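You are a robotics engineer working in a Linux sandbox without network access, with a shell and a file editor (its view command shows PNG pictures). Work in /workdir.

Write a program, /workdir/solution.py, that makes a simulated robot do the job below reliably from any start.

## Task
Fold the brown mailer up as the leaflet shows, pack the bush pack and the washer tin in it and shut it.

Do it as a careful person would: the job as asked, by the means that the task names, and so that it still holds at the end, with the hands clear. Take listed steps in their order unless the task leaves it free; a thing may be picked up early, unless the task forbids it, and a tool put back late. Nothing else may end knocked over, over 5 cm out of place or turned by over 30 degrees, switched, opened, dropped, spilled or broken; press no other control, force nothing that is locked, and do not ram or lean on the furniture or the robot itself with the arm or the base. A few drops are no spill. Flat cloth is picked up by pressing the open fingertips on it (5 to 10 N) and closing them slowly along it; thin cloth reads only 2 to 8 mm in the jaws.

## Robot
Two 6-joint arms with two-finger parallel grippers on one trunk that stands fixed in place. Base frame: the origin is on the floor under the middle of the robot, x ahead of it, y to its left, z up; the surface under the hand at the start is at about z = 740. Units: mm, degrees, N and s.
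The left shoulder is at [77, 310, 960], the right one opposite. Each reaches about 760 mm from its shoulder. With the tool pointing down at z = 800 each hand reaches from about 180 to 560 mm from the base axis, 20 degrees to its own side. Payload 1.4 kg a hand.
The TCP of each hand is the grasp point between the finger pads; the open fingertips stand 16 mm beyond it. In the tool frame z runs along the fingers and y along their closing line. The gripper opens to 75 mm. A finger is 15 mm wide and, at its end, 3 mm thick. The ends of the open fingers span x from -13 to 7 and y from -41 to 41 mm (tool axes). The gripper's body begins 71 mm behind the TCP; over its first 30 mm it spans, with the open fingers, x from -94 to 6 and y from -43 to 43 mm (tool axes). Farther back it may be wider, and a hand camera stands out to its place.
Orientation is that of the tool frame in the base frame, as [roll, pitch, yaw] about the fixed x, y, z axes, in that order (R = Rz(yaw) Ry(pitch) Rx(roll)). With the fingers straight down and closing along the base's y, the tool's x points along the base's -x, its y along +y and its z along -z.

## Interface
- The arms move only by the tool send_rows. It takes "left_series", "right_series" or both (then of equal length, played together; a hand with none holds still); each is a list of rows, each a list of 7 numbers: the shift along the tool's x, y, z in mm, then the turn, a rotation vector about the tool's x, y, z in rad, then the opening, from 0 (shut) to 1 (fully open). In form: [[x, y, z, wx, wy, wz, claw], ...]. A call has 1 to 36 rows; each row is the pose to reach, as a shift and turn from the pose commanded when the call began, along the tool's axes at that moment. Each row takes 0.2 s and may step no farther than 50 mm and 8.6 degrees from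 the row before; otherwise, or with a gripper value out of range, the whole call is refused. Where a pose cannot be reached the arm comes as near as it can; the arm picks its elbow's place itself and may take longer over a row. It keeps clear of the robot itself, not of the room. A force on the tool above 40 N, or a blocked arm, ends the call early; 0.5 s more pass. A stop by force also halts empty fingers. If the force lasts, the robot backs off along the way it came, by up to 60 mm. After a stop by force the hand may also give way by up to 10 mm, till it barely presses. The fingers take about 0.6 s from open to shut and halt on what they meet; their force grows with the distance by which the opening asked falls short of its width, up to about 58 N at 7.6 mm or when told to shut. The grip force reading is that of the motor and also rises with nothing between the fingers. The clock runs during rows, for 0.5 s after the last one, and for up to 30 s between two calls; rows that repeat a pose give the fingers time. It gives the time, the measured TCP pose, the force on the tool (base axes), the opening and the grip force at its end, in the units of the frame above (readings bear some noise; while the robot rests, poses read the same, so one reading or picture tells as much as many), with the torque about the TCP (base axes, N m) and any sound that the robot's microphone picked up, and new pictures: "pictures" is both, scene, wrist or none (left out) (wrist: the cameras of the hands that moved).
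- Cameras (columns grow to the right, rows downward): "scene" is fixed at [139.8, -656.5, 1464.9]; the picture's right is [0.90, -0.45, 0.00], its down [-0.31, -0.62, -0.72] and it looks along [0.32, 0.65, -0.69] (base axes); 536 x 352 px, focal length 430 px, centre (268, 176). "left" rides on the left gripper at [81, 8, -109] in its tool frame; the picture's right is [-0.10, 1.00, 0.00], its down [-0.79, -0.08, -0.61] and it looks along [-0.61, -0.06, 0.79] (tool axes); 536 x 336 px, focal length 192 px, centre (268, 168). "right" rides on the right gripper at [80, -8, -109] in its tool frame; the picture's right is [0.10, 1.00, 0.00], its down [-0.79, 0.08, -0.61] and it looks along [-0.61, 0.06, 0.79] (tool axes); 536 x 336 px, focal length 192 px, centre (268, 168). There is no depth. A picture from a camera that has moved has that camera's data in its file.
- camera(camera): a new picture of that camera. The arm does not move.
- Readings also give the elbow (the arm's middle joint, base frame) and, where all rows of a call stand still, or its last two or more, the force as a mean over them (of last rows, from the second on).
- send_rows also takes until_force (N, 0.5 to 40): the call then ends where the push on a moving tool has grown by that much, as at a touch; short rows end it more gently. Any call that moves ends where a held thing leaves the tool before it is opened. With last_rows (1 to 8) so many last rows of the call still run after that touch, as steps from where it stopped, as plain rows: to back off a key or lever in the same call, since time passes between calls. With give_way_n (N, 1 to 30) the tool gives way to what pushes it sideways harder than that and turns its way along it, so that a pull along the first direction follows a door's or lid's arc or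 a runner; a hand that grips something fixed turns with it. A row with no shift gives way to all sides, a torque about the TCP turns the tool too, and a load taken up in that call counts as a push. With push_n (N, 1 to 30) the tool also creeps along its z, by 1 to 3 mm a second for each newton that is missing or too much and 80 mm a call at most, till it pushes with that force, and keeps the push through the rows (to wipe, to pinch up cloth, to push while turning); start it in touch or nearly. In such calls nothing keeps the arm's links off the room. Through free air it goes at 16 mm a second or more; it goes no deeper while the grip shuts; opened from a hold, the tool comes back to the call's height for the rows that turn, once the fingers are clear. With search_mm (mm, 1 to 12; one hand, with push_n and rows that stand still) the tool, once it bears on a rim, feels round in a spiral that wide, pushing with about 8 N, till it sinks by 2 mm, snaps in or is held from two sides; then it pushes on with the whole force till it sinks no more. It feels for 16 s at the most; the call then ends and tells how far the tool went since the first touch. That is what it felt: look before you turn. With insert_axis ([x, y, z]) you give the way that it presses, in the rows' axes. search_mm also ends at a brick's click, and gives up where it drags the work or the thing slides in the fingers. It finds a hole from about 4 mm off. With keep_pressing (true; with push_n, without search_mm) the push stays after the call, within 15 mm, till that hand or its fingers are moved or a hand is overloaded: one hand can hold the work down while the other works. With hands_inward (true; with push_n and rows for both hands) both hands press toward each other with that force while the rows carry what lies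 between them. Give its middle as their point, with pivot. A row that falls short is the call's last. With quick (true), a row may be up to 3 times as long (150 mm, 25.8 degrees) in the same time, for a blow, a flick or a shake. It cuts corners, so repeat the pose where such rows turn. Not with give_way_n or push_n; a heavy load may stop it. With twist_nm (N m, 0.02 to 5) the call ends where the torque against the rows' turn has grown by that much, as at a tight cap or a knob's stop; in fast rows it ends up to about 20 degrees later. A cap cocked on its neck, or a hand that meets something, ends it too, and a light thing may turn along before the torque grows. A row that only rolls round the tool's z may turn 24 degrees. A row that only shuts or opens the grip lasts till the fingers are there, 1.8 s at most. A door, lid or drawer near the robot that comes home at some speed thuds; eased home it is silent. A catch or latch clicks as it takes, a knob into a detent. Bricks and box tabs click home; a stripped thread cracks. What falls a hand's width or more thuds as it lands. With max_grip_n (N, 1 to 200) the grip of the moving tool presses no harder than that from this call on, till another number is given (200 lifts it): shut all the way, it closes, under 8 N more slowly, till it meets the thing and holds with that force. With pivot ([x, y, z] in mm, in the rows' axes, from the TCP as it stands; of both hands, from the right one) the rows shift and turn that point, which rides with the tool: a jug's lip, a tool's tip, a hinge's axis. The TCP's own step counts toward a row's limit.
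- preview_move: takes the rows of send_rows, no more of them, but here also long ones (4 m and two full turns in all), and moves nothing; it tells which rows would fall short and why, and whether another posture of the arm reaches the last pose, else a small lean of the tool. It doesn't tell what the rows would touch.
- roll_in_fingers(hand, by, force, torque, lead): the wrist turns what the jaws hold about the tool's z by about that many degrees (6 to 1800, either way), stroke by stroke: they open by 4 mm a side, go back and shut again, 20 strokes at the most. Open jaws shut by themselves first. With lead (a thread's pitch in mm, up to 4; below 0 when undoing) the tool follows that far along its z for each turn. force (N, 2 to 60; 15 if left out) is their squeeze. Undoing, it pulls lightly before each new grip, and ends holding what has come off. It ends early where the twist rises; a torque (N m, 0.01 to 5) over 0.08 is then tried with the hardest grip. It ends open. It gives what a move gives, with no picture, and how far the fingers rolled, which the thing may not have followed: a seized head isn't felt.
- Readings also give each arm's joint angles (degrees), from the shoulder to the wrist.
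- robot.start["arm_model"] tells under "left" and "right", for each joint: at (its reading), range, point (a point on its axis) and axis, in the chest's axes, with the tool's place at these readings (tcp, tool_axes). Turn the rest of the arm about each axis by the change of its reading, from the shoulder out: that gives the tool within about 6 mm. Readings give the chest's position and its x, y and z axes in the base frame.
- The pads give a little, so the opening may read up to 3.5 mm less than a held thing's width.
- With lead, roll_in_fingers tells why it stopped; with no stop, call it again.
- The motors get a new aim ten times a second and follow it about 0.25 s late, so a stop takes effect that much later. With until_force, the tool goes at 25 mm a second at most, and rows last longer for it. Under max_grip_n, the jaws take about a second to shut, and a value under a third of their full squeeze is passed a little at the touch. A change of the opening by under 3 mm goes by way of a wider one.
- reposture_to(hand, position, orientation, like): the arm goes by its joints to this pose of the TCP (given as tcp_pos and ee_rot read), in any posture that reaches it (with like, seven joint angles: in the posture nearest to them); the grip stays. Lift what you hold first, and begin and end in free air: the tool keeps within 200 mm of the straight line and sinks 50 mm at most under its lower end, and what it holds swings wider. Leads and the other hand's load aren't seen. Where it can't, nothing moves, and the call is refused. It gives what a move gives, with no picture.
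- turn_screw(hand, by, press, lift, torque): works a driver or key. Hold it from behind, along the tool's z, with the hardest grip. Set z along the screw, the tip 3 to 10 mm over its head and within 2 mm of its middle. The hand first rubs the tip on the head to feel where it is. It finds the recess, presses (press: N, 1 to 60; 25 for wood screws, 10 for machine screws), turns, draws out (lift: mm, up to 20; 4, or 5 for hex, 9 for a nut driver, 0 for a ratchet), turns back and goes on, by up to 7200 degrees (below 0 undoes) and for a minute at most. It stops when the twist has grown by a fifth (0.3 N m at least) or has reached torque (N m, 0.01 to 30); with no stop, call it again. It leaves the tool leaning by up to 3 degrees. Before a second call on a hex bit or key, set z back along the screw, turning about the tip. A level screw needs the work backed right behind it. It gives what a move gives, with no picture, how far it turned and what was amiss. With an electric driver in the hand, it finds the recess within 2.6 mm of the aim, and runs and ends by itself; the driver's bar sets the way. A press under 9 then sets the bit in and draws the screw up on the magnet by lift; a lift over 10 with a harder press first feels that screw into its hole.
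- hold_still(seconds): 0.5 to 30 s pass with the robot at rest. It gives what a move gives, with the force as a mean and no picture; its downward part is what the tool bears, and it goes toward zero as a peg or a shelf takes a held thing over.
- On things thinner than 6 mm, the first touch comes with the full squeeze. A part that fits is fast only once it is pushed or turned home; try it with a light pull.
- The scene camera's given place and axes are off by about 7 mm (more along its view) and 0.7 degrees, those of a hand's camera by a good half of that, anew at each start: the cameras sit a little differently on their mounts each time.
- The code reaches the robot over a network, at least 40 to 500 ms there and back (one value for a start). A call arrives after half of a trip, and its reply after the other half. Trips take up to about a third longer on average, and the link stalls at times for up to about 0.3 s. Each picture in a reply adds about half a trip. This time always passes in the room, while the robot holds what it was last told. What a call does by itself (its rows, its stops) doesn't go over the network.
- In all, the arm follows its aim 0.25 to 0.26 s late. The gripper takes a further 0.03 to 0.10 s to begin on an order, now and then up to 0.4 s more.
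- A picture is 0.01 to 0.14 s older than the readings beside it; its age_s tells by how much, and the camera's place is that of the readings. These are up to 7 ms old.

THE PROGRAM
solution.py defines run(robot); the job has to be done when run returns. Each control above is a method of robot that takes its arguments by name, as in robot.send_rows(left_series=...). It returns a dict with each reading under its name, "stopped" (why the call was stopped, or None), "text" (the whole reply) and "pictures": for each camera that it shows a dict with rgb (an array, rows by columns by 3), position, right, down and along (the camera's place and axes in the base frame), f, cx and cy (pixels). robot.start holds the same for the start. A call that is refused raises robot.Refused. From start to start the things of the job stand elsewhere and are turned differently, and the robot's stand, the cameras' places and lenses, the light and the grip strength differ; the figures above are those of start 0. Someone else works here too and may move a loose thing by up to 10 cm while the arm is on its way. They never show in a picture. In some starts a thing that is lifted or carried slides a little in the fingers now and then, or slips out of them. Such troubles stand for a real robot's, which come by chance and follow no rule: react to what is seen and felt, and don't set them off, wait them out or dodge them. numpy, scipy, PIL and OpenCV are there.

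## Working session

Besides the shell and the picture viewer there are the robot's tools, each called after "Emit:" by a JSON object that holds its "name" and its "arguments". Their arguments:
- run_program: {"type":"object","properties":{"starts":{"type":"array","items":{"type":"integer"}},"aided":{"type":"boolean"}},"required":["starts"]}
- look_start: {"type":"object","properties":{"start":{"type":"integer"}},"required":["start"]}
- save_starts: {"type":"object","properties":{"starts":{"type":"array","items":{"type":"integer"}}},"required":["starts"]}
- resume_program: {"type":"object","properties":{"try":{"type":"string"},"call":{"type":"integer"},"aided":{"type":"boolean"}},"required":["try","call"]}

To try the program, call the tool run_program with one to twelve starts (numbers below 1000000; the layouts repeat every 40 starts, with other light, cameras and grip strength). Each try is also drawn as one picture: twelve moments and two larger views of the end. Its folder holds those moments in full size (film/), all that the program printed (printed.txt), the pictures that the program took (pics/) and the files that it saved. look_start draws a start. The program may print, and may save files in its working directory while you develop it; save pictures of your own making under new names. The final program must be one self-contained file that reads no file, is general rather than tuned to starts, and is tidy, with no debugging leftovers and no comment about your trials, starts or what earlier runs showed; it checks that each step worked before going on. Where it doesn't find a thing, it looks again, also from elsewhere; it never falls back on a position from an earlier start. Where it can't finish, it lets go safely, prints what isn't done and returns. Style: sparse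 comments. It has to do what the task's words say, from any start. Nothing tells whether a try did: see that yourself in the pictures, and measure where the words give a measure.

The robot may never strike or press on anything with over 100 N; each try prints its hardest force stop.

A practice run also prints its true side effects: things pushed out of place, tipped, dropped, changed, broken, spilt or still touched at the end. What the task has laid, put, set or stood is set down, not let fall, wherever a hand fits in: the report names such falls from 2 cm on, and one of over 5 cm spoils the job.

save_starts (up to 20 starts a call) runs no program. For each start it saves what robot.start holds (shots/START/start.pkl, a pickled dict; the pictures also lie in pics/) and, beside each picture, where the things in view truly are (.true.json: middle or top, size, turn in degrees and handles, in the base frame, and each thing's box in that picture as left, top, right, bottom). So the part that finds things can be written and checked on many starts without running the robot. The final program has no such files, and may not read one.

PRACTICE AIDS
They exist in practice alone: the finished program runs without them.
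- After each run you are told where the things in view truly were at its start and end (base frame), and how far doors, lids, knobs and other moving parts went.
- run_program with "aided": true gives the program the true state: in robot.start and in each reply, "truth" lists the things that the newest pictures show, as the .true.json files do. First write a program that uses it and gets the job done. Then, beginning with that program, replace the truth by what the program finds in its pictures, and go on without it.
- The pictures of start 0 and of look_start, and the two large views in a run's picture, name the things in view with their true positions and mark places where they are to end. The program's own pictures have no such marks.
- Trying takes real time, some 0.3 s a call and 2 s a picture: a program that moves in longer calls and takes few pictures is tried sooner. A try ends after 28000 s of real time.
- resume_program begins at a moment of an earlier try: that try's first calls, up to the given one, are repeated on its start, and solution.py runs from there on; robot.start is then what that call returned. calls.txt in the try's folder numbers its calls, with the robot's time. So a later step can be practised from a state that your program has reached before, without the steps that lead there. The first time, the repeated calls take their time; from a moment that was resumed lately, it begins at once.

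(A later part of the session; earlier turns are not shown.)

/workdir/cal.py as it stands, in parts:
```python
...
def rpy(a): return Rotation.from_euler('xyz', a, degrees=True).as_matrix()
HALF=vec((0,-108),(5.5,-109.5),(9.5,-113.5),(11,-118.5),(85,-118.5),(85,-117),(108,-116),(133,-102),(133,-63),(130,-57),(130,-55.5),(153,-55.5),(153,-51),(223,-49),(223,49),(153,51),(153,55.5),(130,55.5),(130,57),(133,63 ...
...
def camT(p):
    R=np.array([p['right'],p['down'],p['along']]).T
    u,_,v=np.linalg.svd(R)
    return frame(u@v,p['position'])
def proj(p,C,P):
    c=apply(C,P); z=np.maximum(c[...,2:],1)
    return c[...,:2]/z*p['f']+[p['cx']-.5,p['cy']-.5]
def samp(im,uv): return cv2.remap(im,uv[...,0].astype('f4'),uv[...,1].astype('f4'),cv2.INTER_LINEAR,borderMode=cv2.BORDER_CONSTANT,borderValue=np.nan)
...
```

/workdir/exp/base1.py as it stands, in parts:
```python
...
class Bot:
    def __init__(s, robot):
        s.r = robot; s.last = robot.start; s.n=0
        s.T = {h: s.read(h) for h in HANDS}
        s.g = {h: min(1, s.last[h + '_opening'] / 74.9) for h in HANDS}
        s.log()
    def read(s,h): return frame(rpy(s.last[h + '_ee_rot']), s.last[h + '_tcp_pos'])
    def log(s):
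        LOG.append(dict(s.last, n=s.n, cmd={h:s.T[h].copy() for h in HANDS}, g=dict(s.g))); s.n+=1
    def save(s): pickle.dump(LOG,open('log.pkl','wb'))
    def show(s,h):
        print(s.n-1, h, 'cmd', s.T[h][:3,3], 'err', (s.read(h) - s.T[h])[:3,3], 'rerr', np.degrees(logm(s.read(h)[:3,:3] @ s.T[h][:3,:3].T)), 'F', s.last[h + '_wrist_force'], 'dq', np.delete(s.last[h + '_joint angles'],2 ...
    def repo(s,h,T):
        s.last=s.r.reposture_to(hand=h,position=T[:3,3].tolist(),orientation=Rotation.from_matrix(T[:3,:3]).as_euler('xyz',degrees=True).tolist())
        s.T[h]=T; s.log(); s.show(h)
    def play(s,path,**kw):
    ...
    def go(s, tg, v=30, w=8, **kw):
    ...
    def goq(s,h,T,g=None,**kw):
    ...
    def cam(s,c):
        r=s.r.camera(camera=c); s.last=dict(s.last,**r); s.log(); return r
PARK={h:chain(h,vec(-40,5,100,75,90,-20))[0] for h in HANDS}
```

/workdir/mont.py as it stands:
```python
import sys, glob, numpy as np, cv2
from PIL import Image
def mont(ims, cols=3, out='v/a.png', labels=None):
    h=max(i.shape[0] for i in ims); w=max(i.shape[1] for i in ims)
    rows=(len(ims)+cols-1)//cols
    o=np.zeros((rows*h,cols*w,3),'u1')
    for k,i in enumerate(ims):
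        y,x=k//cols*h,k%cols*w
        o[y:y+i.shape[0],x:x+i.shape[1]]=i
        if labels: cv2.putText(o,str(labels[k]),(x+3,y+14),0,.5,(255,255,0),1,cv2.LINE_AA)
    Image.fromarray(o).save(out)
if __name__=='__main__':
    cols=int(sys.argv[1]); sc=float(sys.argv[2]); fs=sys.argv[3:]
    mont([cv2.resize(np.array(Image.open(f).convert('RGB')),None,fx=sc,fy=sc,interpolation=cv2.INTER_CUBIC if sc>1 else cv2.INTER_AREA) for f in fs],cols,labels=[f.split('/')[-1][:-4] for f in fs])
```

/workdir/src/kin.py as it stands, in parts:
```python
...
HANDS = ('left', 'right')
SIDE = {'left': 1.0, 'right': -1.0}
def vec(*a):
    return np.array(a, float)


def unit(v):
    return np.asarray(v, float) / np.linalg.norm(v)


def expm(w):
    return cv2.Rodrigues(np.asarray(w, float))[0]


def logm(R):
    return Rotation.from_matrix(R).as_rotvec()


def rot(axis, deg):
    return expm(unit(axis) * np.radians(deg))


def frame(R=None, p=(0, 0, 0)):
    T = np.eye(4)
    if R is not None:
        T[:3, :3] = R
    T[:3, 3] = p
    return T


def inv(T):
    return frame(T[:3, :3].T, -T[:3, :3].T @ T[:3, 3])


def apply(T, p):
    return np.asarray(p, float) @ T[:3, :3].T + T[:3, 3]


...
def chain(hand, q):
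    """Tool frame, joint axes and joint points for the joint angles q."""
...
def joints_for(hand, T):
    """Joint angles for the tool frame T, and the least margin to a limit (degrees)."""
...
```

View /workdir/v/a.png

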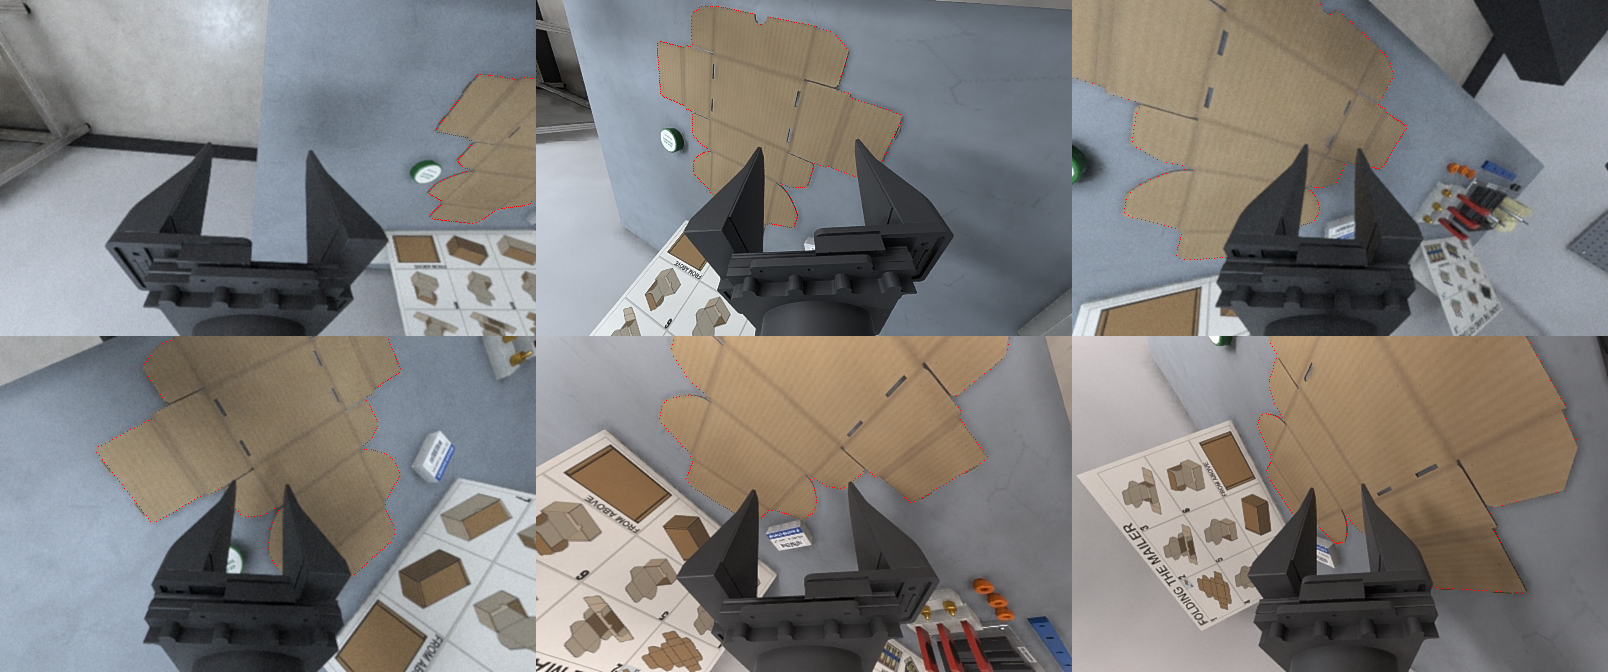

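```bash
cd /workdir; cat > cal2.py <<'EOF'
from cal import *
from PIL import Image
D=pickle.load(open('v/cal.pkl','rb'))
H=HALF.copy()
def pts(H,d):
    P=np.vstack([H,H[-2:0:-1]*[-1,1]]); i=d['idx'][:,0].astype(int); t=d['idx'][:,1:]
    return np.c_[P[i]*(1-t)+np.roll(P,-1,0)[i]*t,d['z']]
def res(H,d,C): return ((proj(d['p'],C,pts(H,d))-d['tg'])*d['n']).sum(1)
for it in range(4):
    o=least_squares(lambda x:np.concatenate([res(HALF+x.reshape(-1,2),d,d['C']) for d in D]+[x*.1]),(H-HALF).ravel(),loss='cauchy',f_scale=.4,max_nfev=8)
    H=HALF+o.x.reshape(-1,2)
    for d in D:
        o=least_squares(lambda x:res(H,d,frame(expm(x[:3]),x[3:]*200)@d['C']),np.zeros(6),loss='cauchy',f_scale=.4)
        d['C']=frame(expm(o.x[:3]),o.x[3:]*200)@d['C']; d['res']=o.fun
print(H.round(1).tolist(), np.median([np.median(abs(d['res'])) for d in D]))
for d in D: d['P']=pts(H,d)
pickle.dump(D,open('v/cal2.pkl','wb'))
sc=4
xs=np.arange(-20,240,1/sc); ys=np.arange(295,-130,-1/sc)
acc=0;ws=0
Ls={r:pickle.load(open(f'runs/{r}/log.pkl','rb')) for r in ('004_start19','004_start17')}
for d in D:
  p=Ls[d['run']][d['l']['n']]['pictures'][d['h']]
  for sg in (1,-1):
    g=np.stack([*np.meshgrid(xs*sg,ys),np.full((len(ys),len(xs)),3.)],-1)
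    uv=proj(p,d['C'],g); z=apply(d['C'],g)[...,2]
    im=cv2.remap(p['rgb'],uv[...,0].astype('f4'),uv[...,1].astype('f4'),cv2.INTER_CUBIC).astype('f4')
    w=cv2.erode((im[...,0]>85).astype('u1')|cv2.morphologyEx((im[...,0]>85).astype('u1'),cv2.MORPH_CLOSE,np.ones((25,25))),np.ones((21,21)))*(inv(d['C'])[2,3]/np.maximum(z,50)**3*1e4)**3
    acc=acc+im*w[...,None]; ws=ws+w[...,None]
a=np.clip((acc/(ws+1e-12)-60)*1.6,0,255).astype('u1')
for x in range(0,240,20):
    for y in range(-120,295,20): cv2.drawMarker(a,(int((x+20)*sc),int((295-y)*sc)),(255,0,0),0,5)
Image.fromarray(a).save('v/a.png')
EOF
python3 cal2.py
cat > cal3.py <<'EOF'
from cal import *
D=pickle.load(open('v/cal2.pkl','rb'))
def grav(h,q):
    T,A,P=chain(h,q)
    ms=[(1.4,(P[1]+P[2])/2,2),(1.0,(P[2]+P[3])/2,3),(.45,(P[3]+P[4])/2+A[4]*SIDE[h]*40,4),(.4,P[4],5),(.6,apply(T,(-35,0,-110)),6)]
    return np.array([sum(m*9.81e-3*np.cross(c-P[j],-Z)@A[j] for m,c,k in ms if j<k) for j in range(6)])
for d in D:
    d['q']=joints_for(d['h'],d['T'])[0]; d['g']=grav(d['h'],d['q'])
    d['lag']=joints_for(d['h'],d['l']['cmd'][d['h']])[0]-d['q']
for run in ('004_start19','004_start17'):
  for h in HANDS:
    S=[d for d in D if d['run']==run and d['h']==h]
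    for use in ((0,0,0),(1,0,0),(1,1,0),(1,1,1)):
        def model(x,d):
            dq=x[:6]+use[0]*x[15:21]*d['g']+use[1]*x[21:27]*np.tanh(d['g']/.05)+use[2]*x[27:33]*np.tanh(d['lag']/.1)
            return chain(h,d['q']+dq)[0], d['K']@frame(expm(np.radians(x[6:9])),x[9:12]), d['M']@frame(rot(Z,x[12]),(x[13],x[14],0))
        sig=np.r_[[3]*6,[.3]*3,[3]*3,.3,.3,.3,[1]*18]
        def err(x,d):
            T,K,M=model(x,d); Tt=M@inv(d['C'])@inv(K)
            return np.r_[(Tt-T)[:3,3],np.degrees(logm((inv(T)@Tt)[:3,:3]))]
        o=least_squares(lambda x:np.concatenate([err(x,d)/[1,1,1,.3,.3,.3] for d in S]+[x/sig]),np.zeros(33),loss='soft_l1',max_nfev=12)
        E=np.array([err(o.x,d) for d in S])
        print(run,h,use,'rms',E.std(0))
        if sum(use)==3:
            print('  off',o.x[:6],'cam',o.x[6:12],'\n  grav',o.x[15:21],'back',o.x[21:27],'lag',o.x[27:])
            if run[-1]=='7' and h=='left':
              for d in S:
                T,K,M=model(o.x,d); print(d['q'].round(0),(joints_for(h,M@inv(d['C'])@inv(K))[0]-d['q']).round(1),d['g'][1:],d['lag'].round(1))
EOF
python3 cal3.py
```

```text
[[0.2, -107.7], [6.1, -109.3], [9.7, -113.6], [11.8, -118.5], [137.2, -118.5], [85.6, -116.5], [109.0, -115.0], [133.8, -101.0], [134.0, -138.2], [168.6, -56.5], [130.8, -55.4], [154.0, -55.2], [173.2, -50.7], [222.5, -48.3], [222.6, 48.3], [152.8, 51.4], [153.4, 55.4], [130.7, 55.6], [115.4, 57.4], [134.1, 31.2], [134.1, 101.1], [109.2, 115.2], [85.7, 116.6], [79.3, 121.9], [96.5, 127.8], [111.5, 139.2], [125.2, 155.5], [132.3, 166.3], [132.3, 197.2], [80.1, 215.5], [73.6, 223.7], [72.0, 225.8], [71.6, 267.6], [66.4, 273.9], [64.6, 276.0], [57.1, 281.7], [-0.5, 281.8]] 0.10613698283332992
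004_start19 left (0, 0, 0) rms [0.65 1.1  1.1  0.24 0.22 0.17]
004_start19 left (1, 0, 0) rms [1.59 2.39 0.91 0.24 0.19 0.17]
004_start19 left (1, 1, 0) rms [2.74 2.59 1.05 0.3  0.29 0.15]
004_start19 left (1, 1, 1) rms [2.15 2.47 0.87 0.28 0.25 0.21]
  off [ 0.86 -1.37 -0.11 -1.19  0.34 -3.03] cam [-0.19 -1.12  1.07  0.49 -0.61 -1.06] 
  grav [ 0.    0.11  0.27  0.11 -0.02  0.03] back [-0.   -1.32 -0.11  0.31  0.2   0.48] lag [ 0.03 -0.04 -0.02 -0.1  -0.15  0.12]
004_start19 right (0, 0, 0) rms [0.75 0.78 0.62 0.2  0.18 0.15]
004_start19 right (1, 0, 0) rms [0.71 1.   0.51 0.19 0.15 0.14]
004_start19 right (1, 1, 0) rms [0.68 0.95 0.51 0.16 0.16 0.14]
004_start19 right (1, 1, 1) rms [0.65 0.89 0.51 0.17 0.15 0.11]
  off [ 0.45 -0.   -0.35 -0.58  1.03  1.24] cam [-0.17  1.07 -0.77  2.21 -1.2  -3.17] 
  grav [ 0.    0.    0.11  0.43 -0.14  0.  ] back [ 0.    0.02 -0.24  0.15  0.16  0.03] lag [-0.05 -0.03 -0.02 -0.02 -0.14 -0.09]
004_start17 left (0, 0, 0) rms [1.02 1.58 1.16 0.25 0.26 0.25]
004_start17 left (1, 0, 0) rms [0.86 1.52 1.05 0.29 0.2  0.25]
004_start17 left (1, 1, 0) rms [0.84 1.35 1.03 0.27 0.2  0.2 ]
004_start17 left (1, 1, 1) rms [0.99 1.64 1.03 0.29 0.21 0.2 ]
  off [-0.14  0.32 -0.66  1.13 -0.1  -4.27] cam [ -0.15  -0.02  -0.06   1.7   -4.91 -10.49] 
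  grav [-0.    0.05 -0.11  1.01 -0.77  0.04] back [-0.    0.16 -0.23  0.15  0.28  0.38] lag [ 0.02  0.03 -0.   -0.04  0.03 -0.06]
[-25.   6. 100.  74.  91. -25.] [ 0.1  0.3 -0.6  1.1 -1.3 -3.8] [ 5.78  4.95  0.12 -0.03  0.  ] [0. 0. 0. 0. 0. 0.]
[ 45.  14. 126.   3.  95.  91.] [-0.   0.8 -0.9  1.7  0.1 -4.7] [ 6.71  4.76  0.87  0.02 -0.03] [-0.   0.4 -0.2 -0.6  0.2  0.1]
[ 30.  27. 116.   3.  87.  74.] [-0.2  0.6 -0.9  1.5  0.1 -4.5] [ 8.26  4.61  0.83  0.05 -0.03] [-0.   0.2 -0.1  0.  -0.3 -0.3]
[56. 59. 52. 65. 84. -1.] [-0.3  1.7 -2.4  2.3  0.3 -4.6] [11.99  4.99  0.21  0.04 -0.01] [-0.   0.3 -0.1  0.1 -0.2 -0.5]
[27. 42. 84. 48. 77. 71.] [-0.1  1.1 -1.8  1.9  0.2 -4.1] [10.25  4.74  0.28  0.12 -0.01] [ 0.  -0.2 -0.2 -0.  -0.2  0.5]
[ 30.  31.  98.  51.  66. -38.] [-0.3  0.9 -1.5  1.7  0.1 -4.1] [ 8.72  4.53  0.15  0.11 -0.02] [-0.  -0.1 -0.   0.2 -0.5 -0.4]
[ 36.  16. 127.  18.  62. -65.] [-0.4  0.6 -1.   1.8  0.1 -4.5] [6.52 4.28 0.53 0.11 0.01] [-0.2 -0.1 -0.  -0.2 -0.5 -0.5]
[34. 35. 82. 51. 89. 89.] [ 0.2  1.1 -1.7  2.   0.2 -4.1] [ 9.82  5.1   0.41  0.06 -0.01] [ 0.   0.1 -0.2  0.3  0.4  0.6]
[ 43.  44.  74.  65.  79. -63.] [-0.2  1.5 -2.4  2.   0.3 -4. ] [10.45  4.76  0.09  0.02 -0.01] [ 0.2  0.   0.3 -0.1 -0.1 -0.5]
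[16. 35. 89. 64. 61. 34.] [ 0.   1.2 -2.   1.6 -0.1 -4.1] [ 9.2   4.49 -0.03  0.19 -0.02] [-0.1 -0.1 -0.   0.  -0.6  0.1]
[ 35.  37.  88.  49.  82. -30.] [-0.1  1.  -1.7  1.9 -0.  -4.1] [ 9.66  4.76  0.26  0.02 -0.  ] [-0.1  0.1 -0.3  0.1  0.3 -0.5]
[ 27.  13. 119.  24.  80. -25.] [ 0.   0.6 -1.   1.6 -0.  -4.3] [6.64 4.87 0.61 0.03 0.  ] [ 0.3  0.1  0.1 -0.6 -0.1  0.5]
[ 35.  48.  66.  49.  75. -61.] [-0.1  1.4 -2.3  2.4  0.  -4.2] [11.32  5.23  0.49  0.04  0.01] [-0.1  0.4 -0.2  0.1 -0.5 -0.5]
[ 22.  28. 106.  35.  63.  65.] [ 0.   0.9 -1.7  2.1  0.1 -4.3] [ 8.37  4.51  0.36  0.19 -0.02] [-0.1 -0.3  0.1 -0.2 -0.3  0.5]
[ 54.  68.  40.  80. 118. -37.] [-0.1  3.2 -5.3  3.4  0.  -3.9] [12.33  4.79 -0.02 -0.18  0.02] [ 0.  -0.1  0.4  0.   0.2 -0.5]
[ 36.  24. 109.  18.  69.  63.] [-0.   1.  -1.3  1.9  0.3 -4.7] [ 8.25  4.9   0.7   0.14 -0.03] [ 0.  -0.2 -0.1 -0.1 -0.3  0.5]
[42. 40. 87. 22. 91. 38.] [-0.5  0.7 -0.8  1.4 -0.3 -4.9] [10.38  5.17  0.74  0.03 -0.02] [ 0.   0.3 -0.3  0.3  0.3 -0. ]
[ 21.  11. 118.  32.  70.   5.] [-0.   0.8 -1.2  1.6 -0.1 -4.2] [ 6.45  4.86  0.51  0.11 -0.02] [ 0.1  0.1  0.   0.2 -0.4 -0.3]
[43. 51. 61. 52. 82. 96.] [-0.3  1.2 -1.5  1.9  0.1 -4.7] [11.65  5.27  0.5   0.09 -0.01] [-0.1  0.3 -0.6  0.5  0.   0.2]
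[ 55.  55.  47.  72.  98. 100.] [-0.1  1.  -1.   1.4  0.2 -4.6] [11.83  5.13  0.31  0.01 -0.01] [0.2 0.3 0.1 0.1 0.4 0.6]
[ 24.  30. 115.   5.  73.  81.] [-0.2  0.6 -1.2  2.   0.1 -4.4] [ 8.44  4.33  0.73  0.13 -0.03] [ 0.2 -0.2  0.2 -0.5 -0.  -0.1]
[ 41.  16. 140. -18.  91. 102.] [-0.2  0.7 -0.8  1.7 -0.2 -4.9] [ 6.19  3.96  0.96  0.03 -0.04] [-0.1 -0.  -0.1 -0.1  0.   0.3]
[ 14.  19. 108.  30.  61.  -1.] [-0.1  0.5 -1.   1.6 -0.2 -4.2] [ 7.64  5.01  0.57  0.15 -0.02] [-0.   0.2 -0.4  0.5 -0.3 -0.5]
[26. 52. 52. 67. 73. 43.] [ 0.1  1.9 -3.6  2.9  0.2 -4. ] [11.56  5.16  0.33  0.13 -0.02] [-0.1 -0.   0.2  0.   0.1  0.3]
[ 51.  44.  82.  58. 106.  31.] [-0.   1.5 -1.9  1.6  0.3 -4. ] [10.18  4.55  0.06 -0.07  0.01] [-0.1 -0.1  0.  -0.2  0.3 -0.5]
004_start17 right (0, 0, 0) rms [0.95 1.06 0.54 0.18 0.15 0.16]
004_start17 right (1, 0, 0) rms [0.63 0.99 0.54 0.14 0.14 0.14]
004_start17 right (1, 1, 0) rms [0.61 0.95 0.46 0.15 0.14 0.13]
004_start17 right (1, 1, 1) rms [0.59 0.9  0.51 0.15 0.14 0.14]
  off [ 0.03 -0.15 -0.51 -0.85  0.12  1.63] cam [-0.03  0.13  0.18  2.96 -4.14 -7.29] 
  grav [0.   0.02 0.14 0.14 0.46 0.01] back [ 0.    0.05 -0.06  0.18  0.15  0.22] lag [-0.08 -0.07 -0.11 -0.07 -0.01 -0.02]
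```

View /workdir/v/a.png

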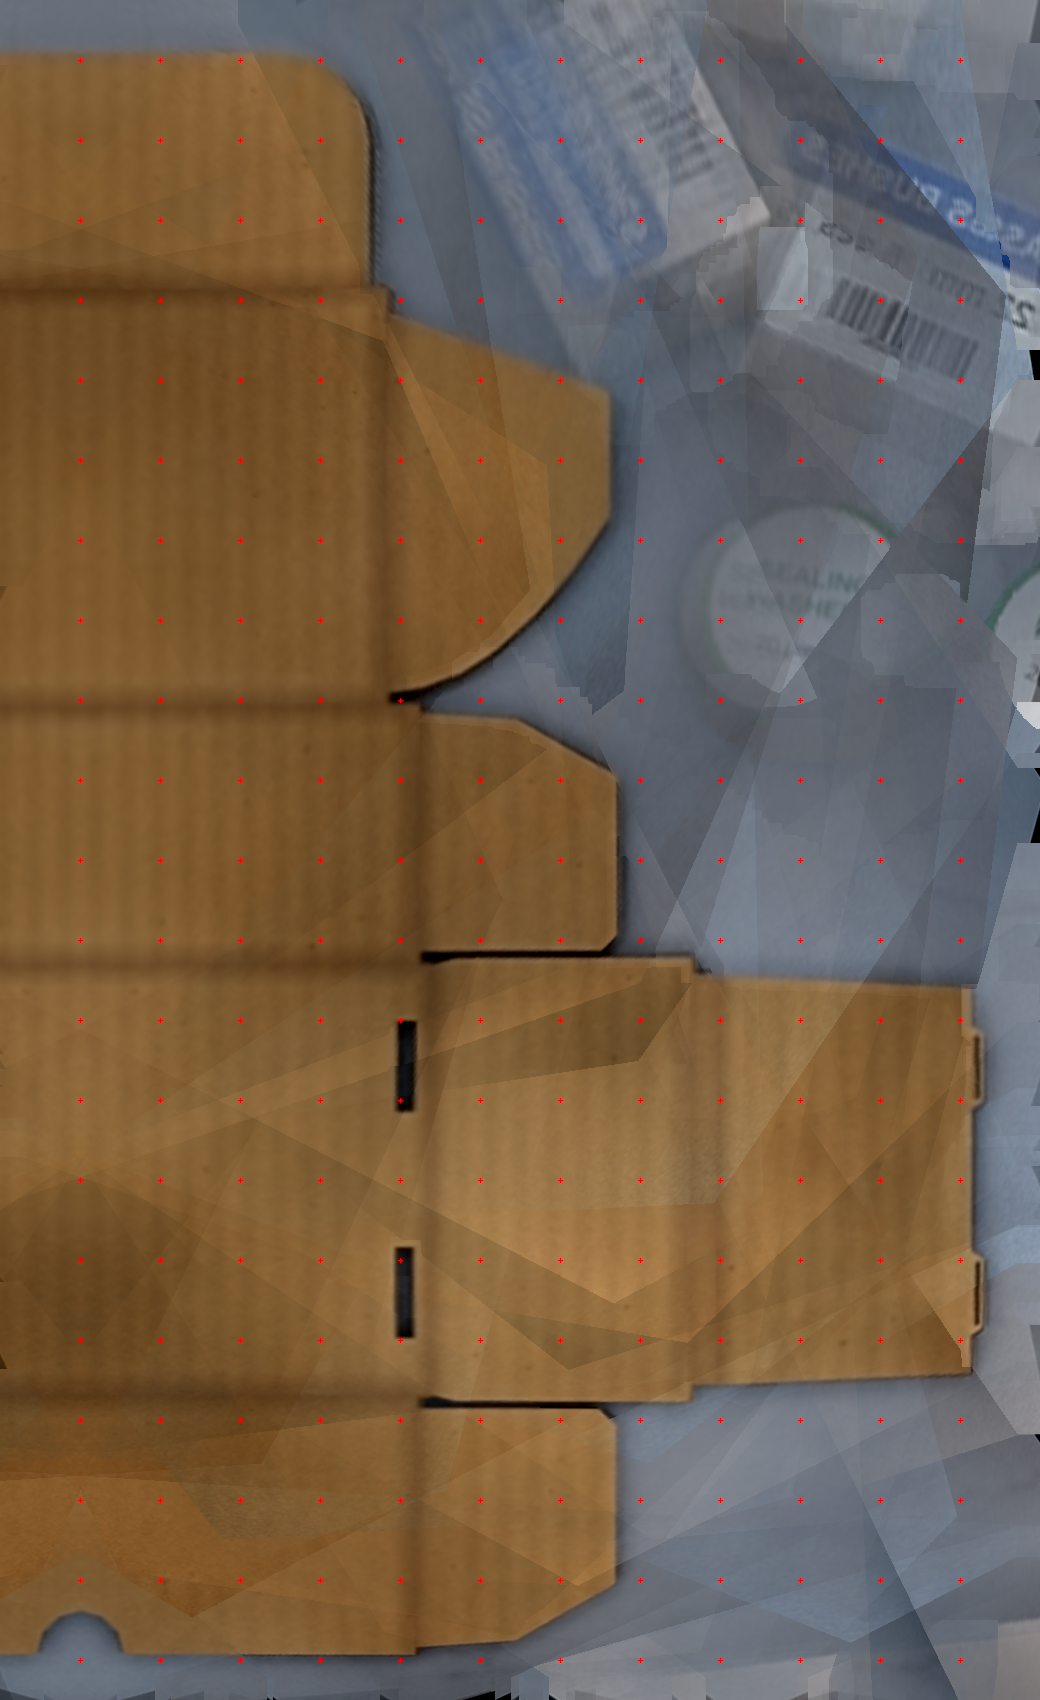

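```bash
cd /workdir; cat > t.py <<'EOF'
from cal import *
ims=[]
for h in HANDS:
    Ks=[];acc=[];Ws=[]
    for s in range(40):
        d=pickle.load(open(f'shots/{s}/start.pkl','rb')); p=d['pictures'][h]
        Ks.append(inv(frame(rpy(d[h+'_ee_rot']),d[h+'_tcp_pos']))@camT(p))
        g=p['rgb'].astype('f4').mean(2); g=np.clip(g/np.median(g[100:200]),.45,.7).astype('f4')
        if s==0: ref=g; mask=np.zeros(g.shape,'u1'); mask[130:,80:450]=1; mask&=cv2.dilate((g<.5).astype('u1'),np.ones((15,15)))
        W=np.eye(2,3,dtype='f4')
        for b in (21,7,1): _,W=cv2.findTransformECC(ref,g,W,cv2.MOTION_AFFINE,(3,40,1e-5),mask,b)
        Ws.append(W); acc.append(p['rgb'])
    print(np.round(np.mean(Ks,0),4).tolist(),np.std(Ks,0).max(0)); Wm=np.vstack([np.mean(Ws,0),[0,0,1]])
    print(np.std([W@[268,150,1] for W in Ws],0),np.std(Ws,0)[0,0]*150)
    S=np.array([[.25,0,80],[0,.25,130],[0,0,1]])
    a=np.median([cv2.warpAffine(im,W@np.linalg.inv(Wm)@S,(1480,800),flags=cv2.WARP_INVERSE_MAP|cv2.INTER_CUBIC) for im,W in zip(acc,Ws)],0)
    a=(255*(a/255)**.6).astype('u1')
    for x in range(0,1480,80):
        for y in range(40,800,80): cv2.drawMarker(a,(x,y),(255,0,0),0,5)
    ims.append(a)
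mont(ims,1)
EOF
python3 t.py
```

```text
[[-0.0977, -0.7869, -0.6093, 80.0475], [0.9952, -0.0773, -0.0598, 7.9544], [-0.0001, -0.6122, 0.7907, -109.5938], [0.0, 0.0, 0.0, 1.0]] [0.   0.   0.   0.64]
[3.07 5.53] 7.0261955
[[0.0975, -0.7869, -0.6093, 80.1378], [0.9952, 0.077, 0.0597, -7.9328], [-0.0, -0.6123, 0.7907, -109.3498], [0.0, 0.0, 0.0, 1.0]] [0.   0.   0.   0.57]
[3.46 3.38] 7.454203
```

View /workdir/v/a.png

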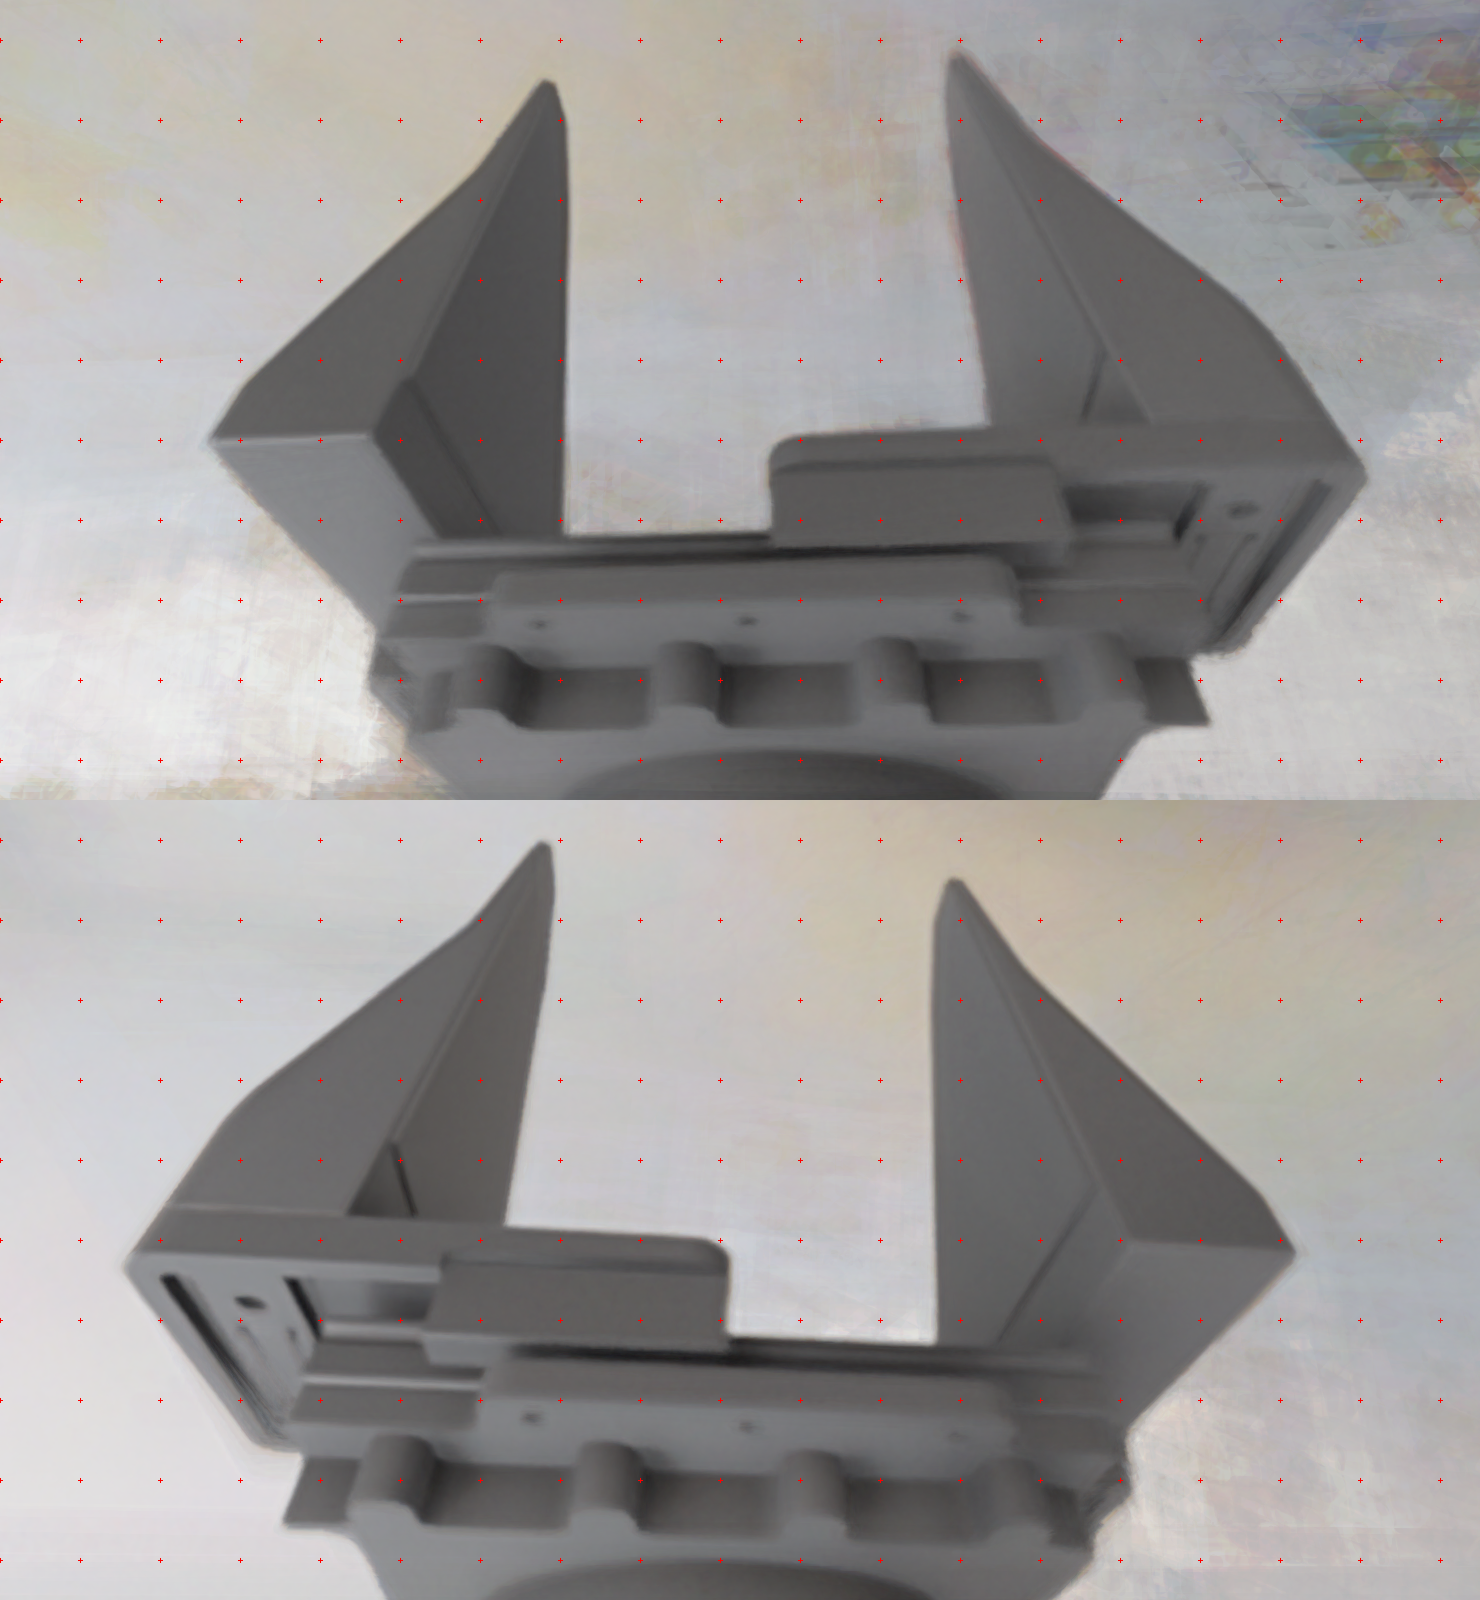

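```bash
cd /workdir; cat > fing.py <<'EOF'
from cal import *
from scipy.sparse import lil_matrix
K0={}
for h in HANDS:
    s=SIDE[h]; R=np.array([[-0.0976*s,-0.7869,-0.6093],[0.9952,-0.0772*s,-0.0598*s],[0,-0.6122,0.7907]]); u,_,v=np.linalg.svd(R); K0[h]=frame(u@v,(80.1,7.95*s,-109.5))
px=vec((375,622),(210,440),(245,383),(476,172),(543,82),(552,82),(567,130),(568,250),(564,530),(770,530),(770,460),(795,437),(988,426),(956,200),(947,90),(953,51),(961,51),(1035,142),(1235,290),(1295,362),(1367,473),(1248,642))/4+[80,130]
dep=vec(115,85,92,130,147,147,145,140,125, 80,80,82,80,140,143,143,143,126,92,85,76,110)
sg=np.r_[[-1]*9,[1]*14]
V0=apply(K0['left'],np.c_[(px-[267.5,167.5])/191.7,np.ones(len(px))]*dep[:,None]); V0[:,1]-=sg*37.45
idx=[]
for i in range(len(px)-1):
    if i==8: continue
    L=np.linalg.norm(px[i+1]-px[i]); k=max(1,int(L/4))
    idx+=[(i,(j+.5)/k) for j in range(k)]
idx=np.array(idx); I=idx[:,0].astype(int); Tt=idx[:,1:]
def model(V,h,op):
    V=(V+np.outer(sg,Y)*op/2)*[1,SIDE[h],1]
    return V[I]*(1-Tt)+V[I+1]*Tt, V[I+1]-V[I]
pics=[]
for s in range(40):
    d=pickle.load(open(f'shots/{s}/start.pkl','rb'))
    for h in HANDS: pics.append(((s,h),d['pictures'][h],d[h+'_opening']))
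for s in (19,17):
    for l in pickle.load(open(f'runs/004_start{s}/log.pkl','rb'))[1:]:
        for h,p in l['pictures'].items():
            if h!='scene': pics.append(((s,h),p,l[h+'_opening']))
cams={k:np.zeros(6) for k,_,_ in pics}
def KK(h,x): return inv(K0[h]@frame(expm(np.radians(x[:3])),x[3:]))
def meas(V,k,p,op,r):
    h=k[1]; P,D=model(V,h,op); C=KK(h,cams[k]); uv=proj(p,C,P); t=proj(p,C,P+D*.01)-uv; t/=np.linalg.norm(t,axis=1)[:,None]
    n=np.c_[t[:,1],-t[:,0]]*SIDE[h]
    G=p['rgb'].astype('f4').max(2); s=np.arange(-r-1,r+1.01,.5)
    f=samp(G,uv[:,None]+n[:,None]*s[None,:,None]); g=np.nan_to_num(f[:,3:-1]-f[:,1:-3]); sc=np.nan_to_num(g/(f[:,:-4]+30))
    j=np.clip(sc.argmax(1),2,g.shape[1]-3); i=np.arange(len(j)); j=j+(g[i,j+1]>g[i,j])
    a,b,c=g[i,j-1],g[i,j],g[i,j+1]; off=s[2:-2][j]+.5*np.clip(.5*(a-c)/(a-2*b+c-1e-9),-1,1)
    ok=b>12
    if op<60: ok&=~np.isin(I,(0,9,10,11,21))&~((I==7)&(Tt[:,0]>.5))
    if op<10: ok&=np.isin(I,(2,3,16,17,18))
    return ok,(uv+n*off[:,None])[ok],n[ok]
sig=np.r_[[.4]*3,[4]*3]
def res(V,x,k,p,op,m): return ((proj(p,KK(k[1],x),model(V,k[1],op)[0][m[0]])-m[1])*m[2]).sum(1)
V=V0.copy(); keys=list(cams)
for it in range(3):
    for k,p,op in pics[:80]:
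        for r in (22,14,8,4):
            m=meas(V,k,p,op,r)
            cams[k]=least_squares(lambda x:np.r_[res(V,x,k,p,op,m),x/sig*r/6],cams[k],loss='soft_l1',f_scale=r/8).x
    for r in (5,2):
        ms=[meas(V,k,p,op,r) for k,p,op in pics]; nv=V.size
        def f(x):
            V=V0+x[:nv].reshape(-1,3); c=x[nv:].reshape(-1,6)
            rr=np.concatenate([res(V,c[keys.index(k)],k,p,op,m) for (k,p,op),m in zip(pics,ms)])/.3
            return np.r_[np.sign(rr)*np.sqrt(np.log1p(rr*rr)),x[:nv]/6,(c/sig).ravel()]
        x0=np.r_[(V-V0).ravel(),np.ravel([cams[k] for k in keys])]
        S=lil_matrix((len(f(x0)),len(x0)),dtype=int); a=0
        for (k,_,_),m in zip(pics,ms):
            n=m[0].sum(); S[a:a+n,:nv]=1; j=nv+6*keys.index(k); S[a:a+n,j:j+6]=1; a+=n
        for j in range(len(x0)): S[a+j,j]=1
        from scipy.optimize._numdiff import approx_derivative
        for _ in range(6):
            J=approx_derivative(f,x0,method='2-point',abs_step=1e-5,sparsity=S); x0=x0-np.linalg.solve((J.T@J).toarray(),J.T@f(x0))*.7
        V=V0+x0[:nv].reshape(-1,3); cams=dict(zip(keys,x0[nv:].reshape(-1,6)))
    c=np.array(list(cams.values())); print(c.mean(0),c.std(0))
print(V.round(2).tolist())
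print(sorted([(round(np.median(abs(res(V,cams[k],k,p,op,m))),2),int(m[0].sum()),k) for (k,p,op),m in zip(pics[:80],ms)])[::-1][:8])
for s in (19,17):
    for h in HANDS: print(s,h,cams[s,h])
pickle.dump((V,cams),open('v/fing.pkl','wb'))
EOF
time python3 fing.py
```

```text
Traceback (most recent call last):
  File "/workdir/fing.py", line 9, in <module>
    V0=apply(K0['left'],np.c_[(px-[267.5,167.5])/191.7,np.ones(len(px))]*dep[:,None]); V0[:,1]-=sg*37.45
                                                                                       ^^^^^^^^^^^^^^^^^
ValueError: operands could not be broadcast together with shapes (22,) (23,) (22,) 

real	0m0.398s
user	0m0.544s
sys	0m0.032s
```

```bash
cd /workdir; sed -i 's/\[1\]\*14/[1]*13/; s/(0,9,10,11,21)/(0,9,10,11,20)/' fing.py; time python3 fing.py
```

```text
[-0.   -0.02 -0.01  0.09  0.29 -0.02] [0.25 0.24 0.23 2.11 2.4  4.77]
[-0.   -0.02 -0.01  0.1   0.3  -0.04] [0.25 0.24 0.23 2.07 2.39 4.76]
[ 0.   -0.02 -0.02  0.08  0.25 -0.04] [0.24 0.24 0.23 2.09 2.4  4.77]
[[-43.46, -24.03, -61.73], [5.58, -24.44, -61.49], [7.62, -22.47, -55.03], [7.4, -5.56, -14.38], [7.09, -1.09, 11.0], [16.6, -1.07, 18.79], [15.38, -0.8, 23.34], [-9.7, 0.57, 12.77], [-48.63, -1.06, -35.35], [5.82, -33.87, -70.78], [4.9, -34.86, -64.64], [6.93, -31.85, -64.16], [5.32, -10.86, -63.15], [-30.06, 0.93, -14.47], [-6.02, 0.37, 15.41], [2.55, 0.62, 16.39], [7.24, 2.24, 11.01], [7.38, 6.96, -14.56], [7.56, 21.37, -49.42], [4.35, 24.48, -51.89], [3.44, 25.13, -68.96], [-50.97, 26.25, -68.04]]
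[(np.float64(0.16), 144, (29, 'left')), (np.float64(0.16), 133, (7, 'left')), (np.float64(0.14), 139, (17, 'left')), (np.float64(0.14), 136, (8, 'left')), (np.float64(0.13), 149, (11, 'right')), (np.float64(0.13), 144, (37, 'right')), (np.float64(0.13), 143, (29, 'right')), (np.float64(0.13), 143, (5, 'left'))]
19 left [-0.12 -0.16 -0.33 -2.42  2.53 -6.64]
19 right [-0.19  0.23  0.31  4.62 -0.52 -2.73]
17 left [-0.24  0.16 -0.1   1.69 -2.76 -8.47]
17 right [-0.03  0.22  0.08  1.93 -3.93 -5.24]
real	0m50.139s
user	0m49.998s
sys	0m0.324s
```

```bash
cd /workdir; cat > cal3.py <<'EOF'
from cal import *
D=pickle.load(open('v/cal2.pkl','rb')); V,cams=pickle.load(open('v/fing.pkl','rb'))
K0={}
for h in HANDS:
    s=SIDE[h]; R=np.array([[-0.0976*s,-0.7869,-0.6093],[0.9952,-0.0772*s,-0.0598*s],[0,-0.6122,0.7907]]); u,_,v=np.linalg.svd(R); K0[h]=frame(u@v,(80.1,7.95*s,-109.5))
def grav(h,q):
    T,A,P=chain(h,q)
    ms=[(1.4,(P[1]+P[2])/2,2),(1.0,(P[2]+P[3])/2,3),(.45,(P[3]+P[4])/2+A[4]*SIDE[h]*40,4),(.4,P[4],5),(.6,apply(T,(-35,0,-110)),6)]
    return np.array([sum(m*9.81e-3*np.cross(c-P[j],-Z)@A[j] for m,c,k in ms if j<k) for j in range(6)])
for d in D:
    d['q']=joints_for(d['h'],d['T'])[0]; d['g']=grav(d['h'],d['q'])
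    d['lag']=joints_for(d['h'],d['l']['cmd'][d['h']])[0]-d['q']
print(np.std([(inv(K0[d['h']])@d['K'])[:3,3] for d in D],0),np.std([d['q']-np.delete(d['l'][d['h']+'_joint angles'],2) for d in D],0))
for run in ('004_start19','004_start17'):
    S=[d for d in D if d['run']==run and d['l']['n']>0]
    for use in ((0,0,0),(1,0,0),(1,1,0),(1,1,1)):
        def model(x,d):
            h=d['h']; y=x[3:].reshape(2,-1)[HANDS.index(h)]; c=cams[int(run[-2:]),h]
            dq=y[:6]+use[0]*y[9:15]*(d['g']-[0,9,4.7,.4,0,0])+use[1]*y[15:21]*np.tanh(d['g']/.05)*[0,0,0,1,1,1]+use[2]*y[21:27]*np.tanh(d['lag']/.1)
            return chain(h,d['q']+dq)[0], frame(expm(np.radians(y[6:9])))@K0[h]@frame(expm(np.radians(c[:3])),c[3:]), d['M']@frame(rot(Z,x[0]),(x[1],x[2],0))
        sig=np.r_[.3,.3,.3,np.tile(np.r_[[3]*6,[.15]*3,[1]*18],2)]
        def err(x,d):
            T,K,M=model(x,d); Tt=M@inv(d['C'])@inv(K)
            return np.r_[(Tt-T)[:3,3],np.degrees(logm((inv(T)@Tt)[:3,:3]))]
        o=least_squares(lambda x:np.concatenate([err(x,d)/[.7,.7,.7,.2,.2,.2] for d in S]+[x/sig]),np.zeros(57),method='lm',max_nfev=200)
        for i,h in enumerate(HANDS):
            E=np.array([err(o.x,d) for d in S if d['h']==h]); y=o.x[3:].reshape(2,-1)[i]
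            print(run,h,use,'rms',np.sqrt((E**2).mean(0)),'off',y[:6],y[6:9],o.x[:3])
            if sum(use)==3: print('  grav',y[9:15],'back',y[15:21],'lag',y[21:])
EOF
python3 cal3.py
```

```text
[0.45 0.4  1.15] [0.03 0.05 0.07 0.07 0.05 0.05]
004_start19 left (0, 0, 0) rms [0.94 1.21 1.34 0.3  0.28 0.19] off [ 0.8  -0.62  0.85 -1.86  0.41 -4.38] [-0.07 -0.14  0.17] [-0.55  0.04  1.46]
004_start19 right (0, 0, 0) rms [1.16 1.32 0.52 0.3  0.23 0.19] off [ 0.39 -0.01  0.14 -0.36  1.09  0.79] [ 0.06 -0.07 -0.39] [-0.55  0.04  1.46]
004_start19 left (1, 0, 0) rms [0.89 1.19 0.77 0.28 0.23 0.19] off [ 0.82 -0.78  1.08 -1.8   0.48 -4.26] [-0.   -0.13  0.18] [-0.46 -0.32  0.97]
004_start19 right (1, 0, 0) rms [0.94 1.21 0.57 0.29 0.19 0.17] off [ 0.48 -0.04  0.11 -0.34  1.06  0.68] [ 0.07 -0.05 -0.27] [-0.46 -0.32  0.97]
004_start19 left (1, 1, 0) rms [0.91 1.08 0.78 0.26 0.21 0.17] off [ 0.83 -0.81  1.11 -1.91  0.42 -4.23] [-0.01 -0.13  0.14] [-0.45 -0.32  0.84]
004_start19 right (1, 1, 0) rms [0.95 1.21 0.56 0.25 0.19 0.16] off [ 0.5  -0.05  0.13 -0.48  1.07  0.68] [ 0.08 -0.04 -0.24] [-0.45 -0.32  0.84]
004_start19 left (1, 1, 1) rms [0.88 1.09 0.68 0.25 0.19 0.16] off [ 0.83 -0.81  1.09 -1.87  0.46 -4.24] [ 0.01 -0.15  0.15] [-0.45 -0.38  0.89]
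  grav [ 0.    0.13  0.05  0.5  -2.26  0.02] back [0.   0.   0.   0.09 0.34 0.21] lag [-0.   -0.1  -0.02 -0.03 -0.09 -0.06]
004_start19 right (1, 1, 1) rms [0.85 1.15 0.59 0.25 0.19 0.12] off [ 0.52 -0.04  0.1  -0.5   1.07  0.68] [ 0.08 -0.05 -0.25] [-0.45 -0.38  0.89]
  grav [ 0.   -0.    0.18  0.37 -1.07  0.02] back [0.   0.   0.   0.19 0.26 0.11] lag [-0.08  0.    0.03  0.02 -0.11 -0.11]
004_start17 left (0, 0, 0) rms [1.45 1.66 1.29 0.18 0.19 0.26] off [-0.27  0.97 -0.92  1.27 -0.01 -4.05] [-0.03 -0.    0.15] [ 0.68 -1.7   0.44]
004_start17 right (0, 0, 0) rms [0.89 1.42 0.63 0.2  0.2  0.16] off [ 0.27 -0.12  0.14 -0.6   0.07  2.11] [ 0.07 -0.04 -0.23] [ 0.68 -1.7   0.44]
004_start17 left (1, 0, 0) rms [1.25 1.59 1.2  0.18 0.19 0.25] off [-0.18  1.03 -1.08  1.38  0.14 -3.97] [ 0.05 -0.    0.23] [ 0.58 -1.24  0.14]
004_start17 right (1, 0, 0) rms [0.63 1.32 0.49 0.17 0.2  0.15] off [ 0.23 -0.28  0.36 -0.55  0.06  2.15] [ 0.04 -0.02 -0.2 ] [ 0.58 -1.24  0.14]
004_start17 left (1, 1, 0) rms [1.27 1.56 1.18 0.18 0.18 0.19] off [-0.17  1.01 -1.07  1.32  0.08 -3.87] [ 0.05 -0.01  0.2 ] [ 0.6  -1.28  0.04]
004_start17 right (1, 1, 0) rms [0.65 1.3  0.45 0.17 0.2  0.13] off [ 0.24 -0.27  0.33 -0.58  0.06  2.18] [ 0.03 -0.02 -0.2 ] [ 0.6  -1.28  0.04]
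004_start17 left (1, 1, 1) rms [1.25 1.49 1.12 0.2  0.17 0.18] off [-0.18  1.03 -1.11  1.37  0.13 -3.88] [ 0.06 -0.07  0.22] [ 0.59 -1.27  0.02]
  grav [ 0.    0.03 -0.06  0.51 -3.05  0.08] back [0.   0.   0.   0.08 0.12 0.5 ] lag [ 0.    0.05 -0.   -0.02 -0.17 -0.05]
004_start17 right (1, 1, 1) rms [0.64 1.28 0.44 0.16 0.2  0.13] off [ 0.24 -0.27  0.33 -0.57  0.08  2.22] [ 0.02 -0.05 -0.22] [ 0.59 -1.27  0.02]
  grav [0.   0.04 0.19 0.34 0.96 0.01] back [0.   0.   0.   0.06 0.04 0.38] lag [ 0.01 -0.06 -0.04 -0.05 -0.06  0.02]
```

```bash
cd /workdir; cat > exp/base2.py <<'EOF'
import sys
OUT=open('out.txt','w')
def print(*a): OUT.write(' '.join(str(x) for x in a)+'\n'); OUT.flush()
OFF={'left':vec(0.82,-0.78,1.08,-1.8,0.48,-4.26),'right':vec(0.48,-0.04,0.11,-0.34,1.06,0.68)}
M=frame(rot(Z,-93.45),(365,47.3,740))
def cmd(h,T): return chain(h,joints_for(h,T)[0]-OFF[h])[0]
def true(b,h): return chain(h,joints_for(h,b.read(h))[0]+OFF[h])[0]
def ori(z,x):
    z=unit(z); y=unit(np.cross(z,x)); return np.c_[np.cross(y,z),y,z]
def tip(R,p,at=(-5,0,16)): return frame(R,vec(*p)-R@vec(*at))
def state(b):
    t=b.last.get('truth') or []
    if t: print('    ',t[0]['centre'],t[0]['yaw'],t[0]['tilt'],{x['name'][13:]:x['now'] for x in t if 'now' in x and abs(x['now'])>=1})
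def show(s,h):
    T=inv(M)@true(s,h); C=inv(M)@chain(h,joints_for(h,s.T[h])[0]+OFF[h])[0]
    print(s.n-1,h[0],'aim',apply(C,(-5,0,16)),'is',apply(T,(-5,0,16)),'F',M[:3,:3].T@s.last[h+'_wrist_force'],'op',s.last[h+'_opening'],s.last['stopped'] or '', [l for l in s.last['text'].split('\n') if not l.startswith(('left_','right_','chest','time')) and 'joints allow' not in l] or '')
    if s.last.get('pictures'): state(s)
Bot.show=show
def mv(b,h,T,g=None,**kw): return b.go({h:(cmd(h,M@T),b.g[h] if g is None else g)},**kw)
def mq(b,h,T,g=None,**kw): return b.goq(h,cmd(h,M@T),g,**kw)
def pl(b,h,Ts,g=None,**kw): return b.play({h:[(cmd(h,M@T),b.g[h] if g is None else g) for T in Ts]},**kw)
def run(robot):
    b=Bot(robot)
    try: main(b)
    finally: b.save()
EOF
cat > exp/e3.py <<'EOF'
def main(b):
    for h in HANDS: b.repo(h,PARK[h])
    # left camera looks at the right gripper
    RL=ori((.7,0,-.7),(-1,0,0))
    mq(b,'left',tip(RL,(-50,0,110)),1)
    for x,g in (((0,-1,0),0),((0,-1,0),1),((1,0,0),1),((1,0,0),0),((-1,-.3,0),.5)):
        mq(b,'right',tip(ori(-Z,x),(80,0,50)),g); b.cam('left')
    RR=ori((-.7,0,-.7),(0,-1,0))
    mq(b,'right',tip(RR,(235,0,60)),0)
    RL=ori(-Z,(0,-1,0))
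    mq(b,'left',tip(RL,(-30,0,30)),1)
    for z in (10,6,3,0,-3,-6,-9): mv(b,'left',tip(RL,(-30,0,z)),v=10)
    for z in (8,4,2,0,-2): mv(b,'right',tip(RR,(235,0,z)),v=15)
    for x in (228,224,220,216): mv(b,'right',tip(RR,(x,0,-1)),v=3,pictures='wrist')
    for x,z in ((216,5),(215,12),(213,20),(205,20),(195,20),(180,20),(160,20),(130,20),(200,10)): mv(b,'right',tip(RR,(x,0,z)),v=3,pictures='wrist')
EOF
cat src/kin.py exp/base1.py exp/base2.py exp/e3.py > solution.py
```

```text
(no output)
```

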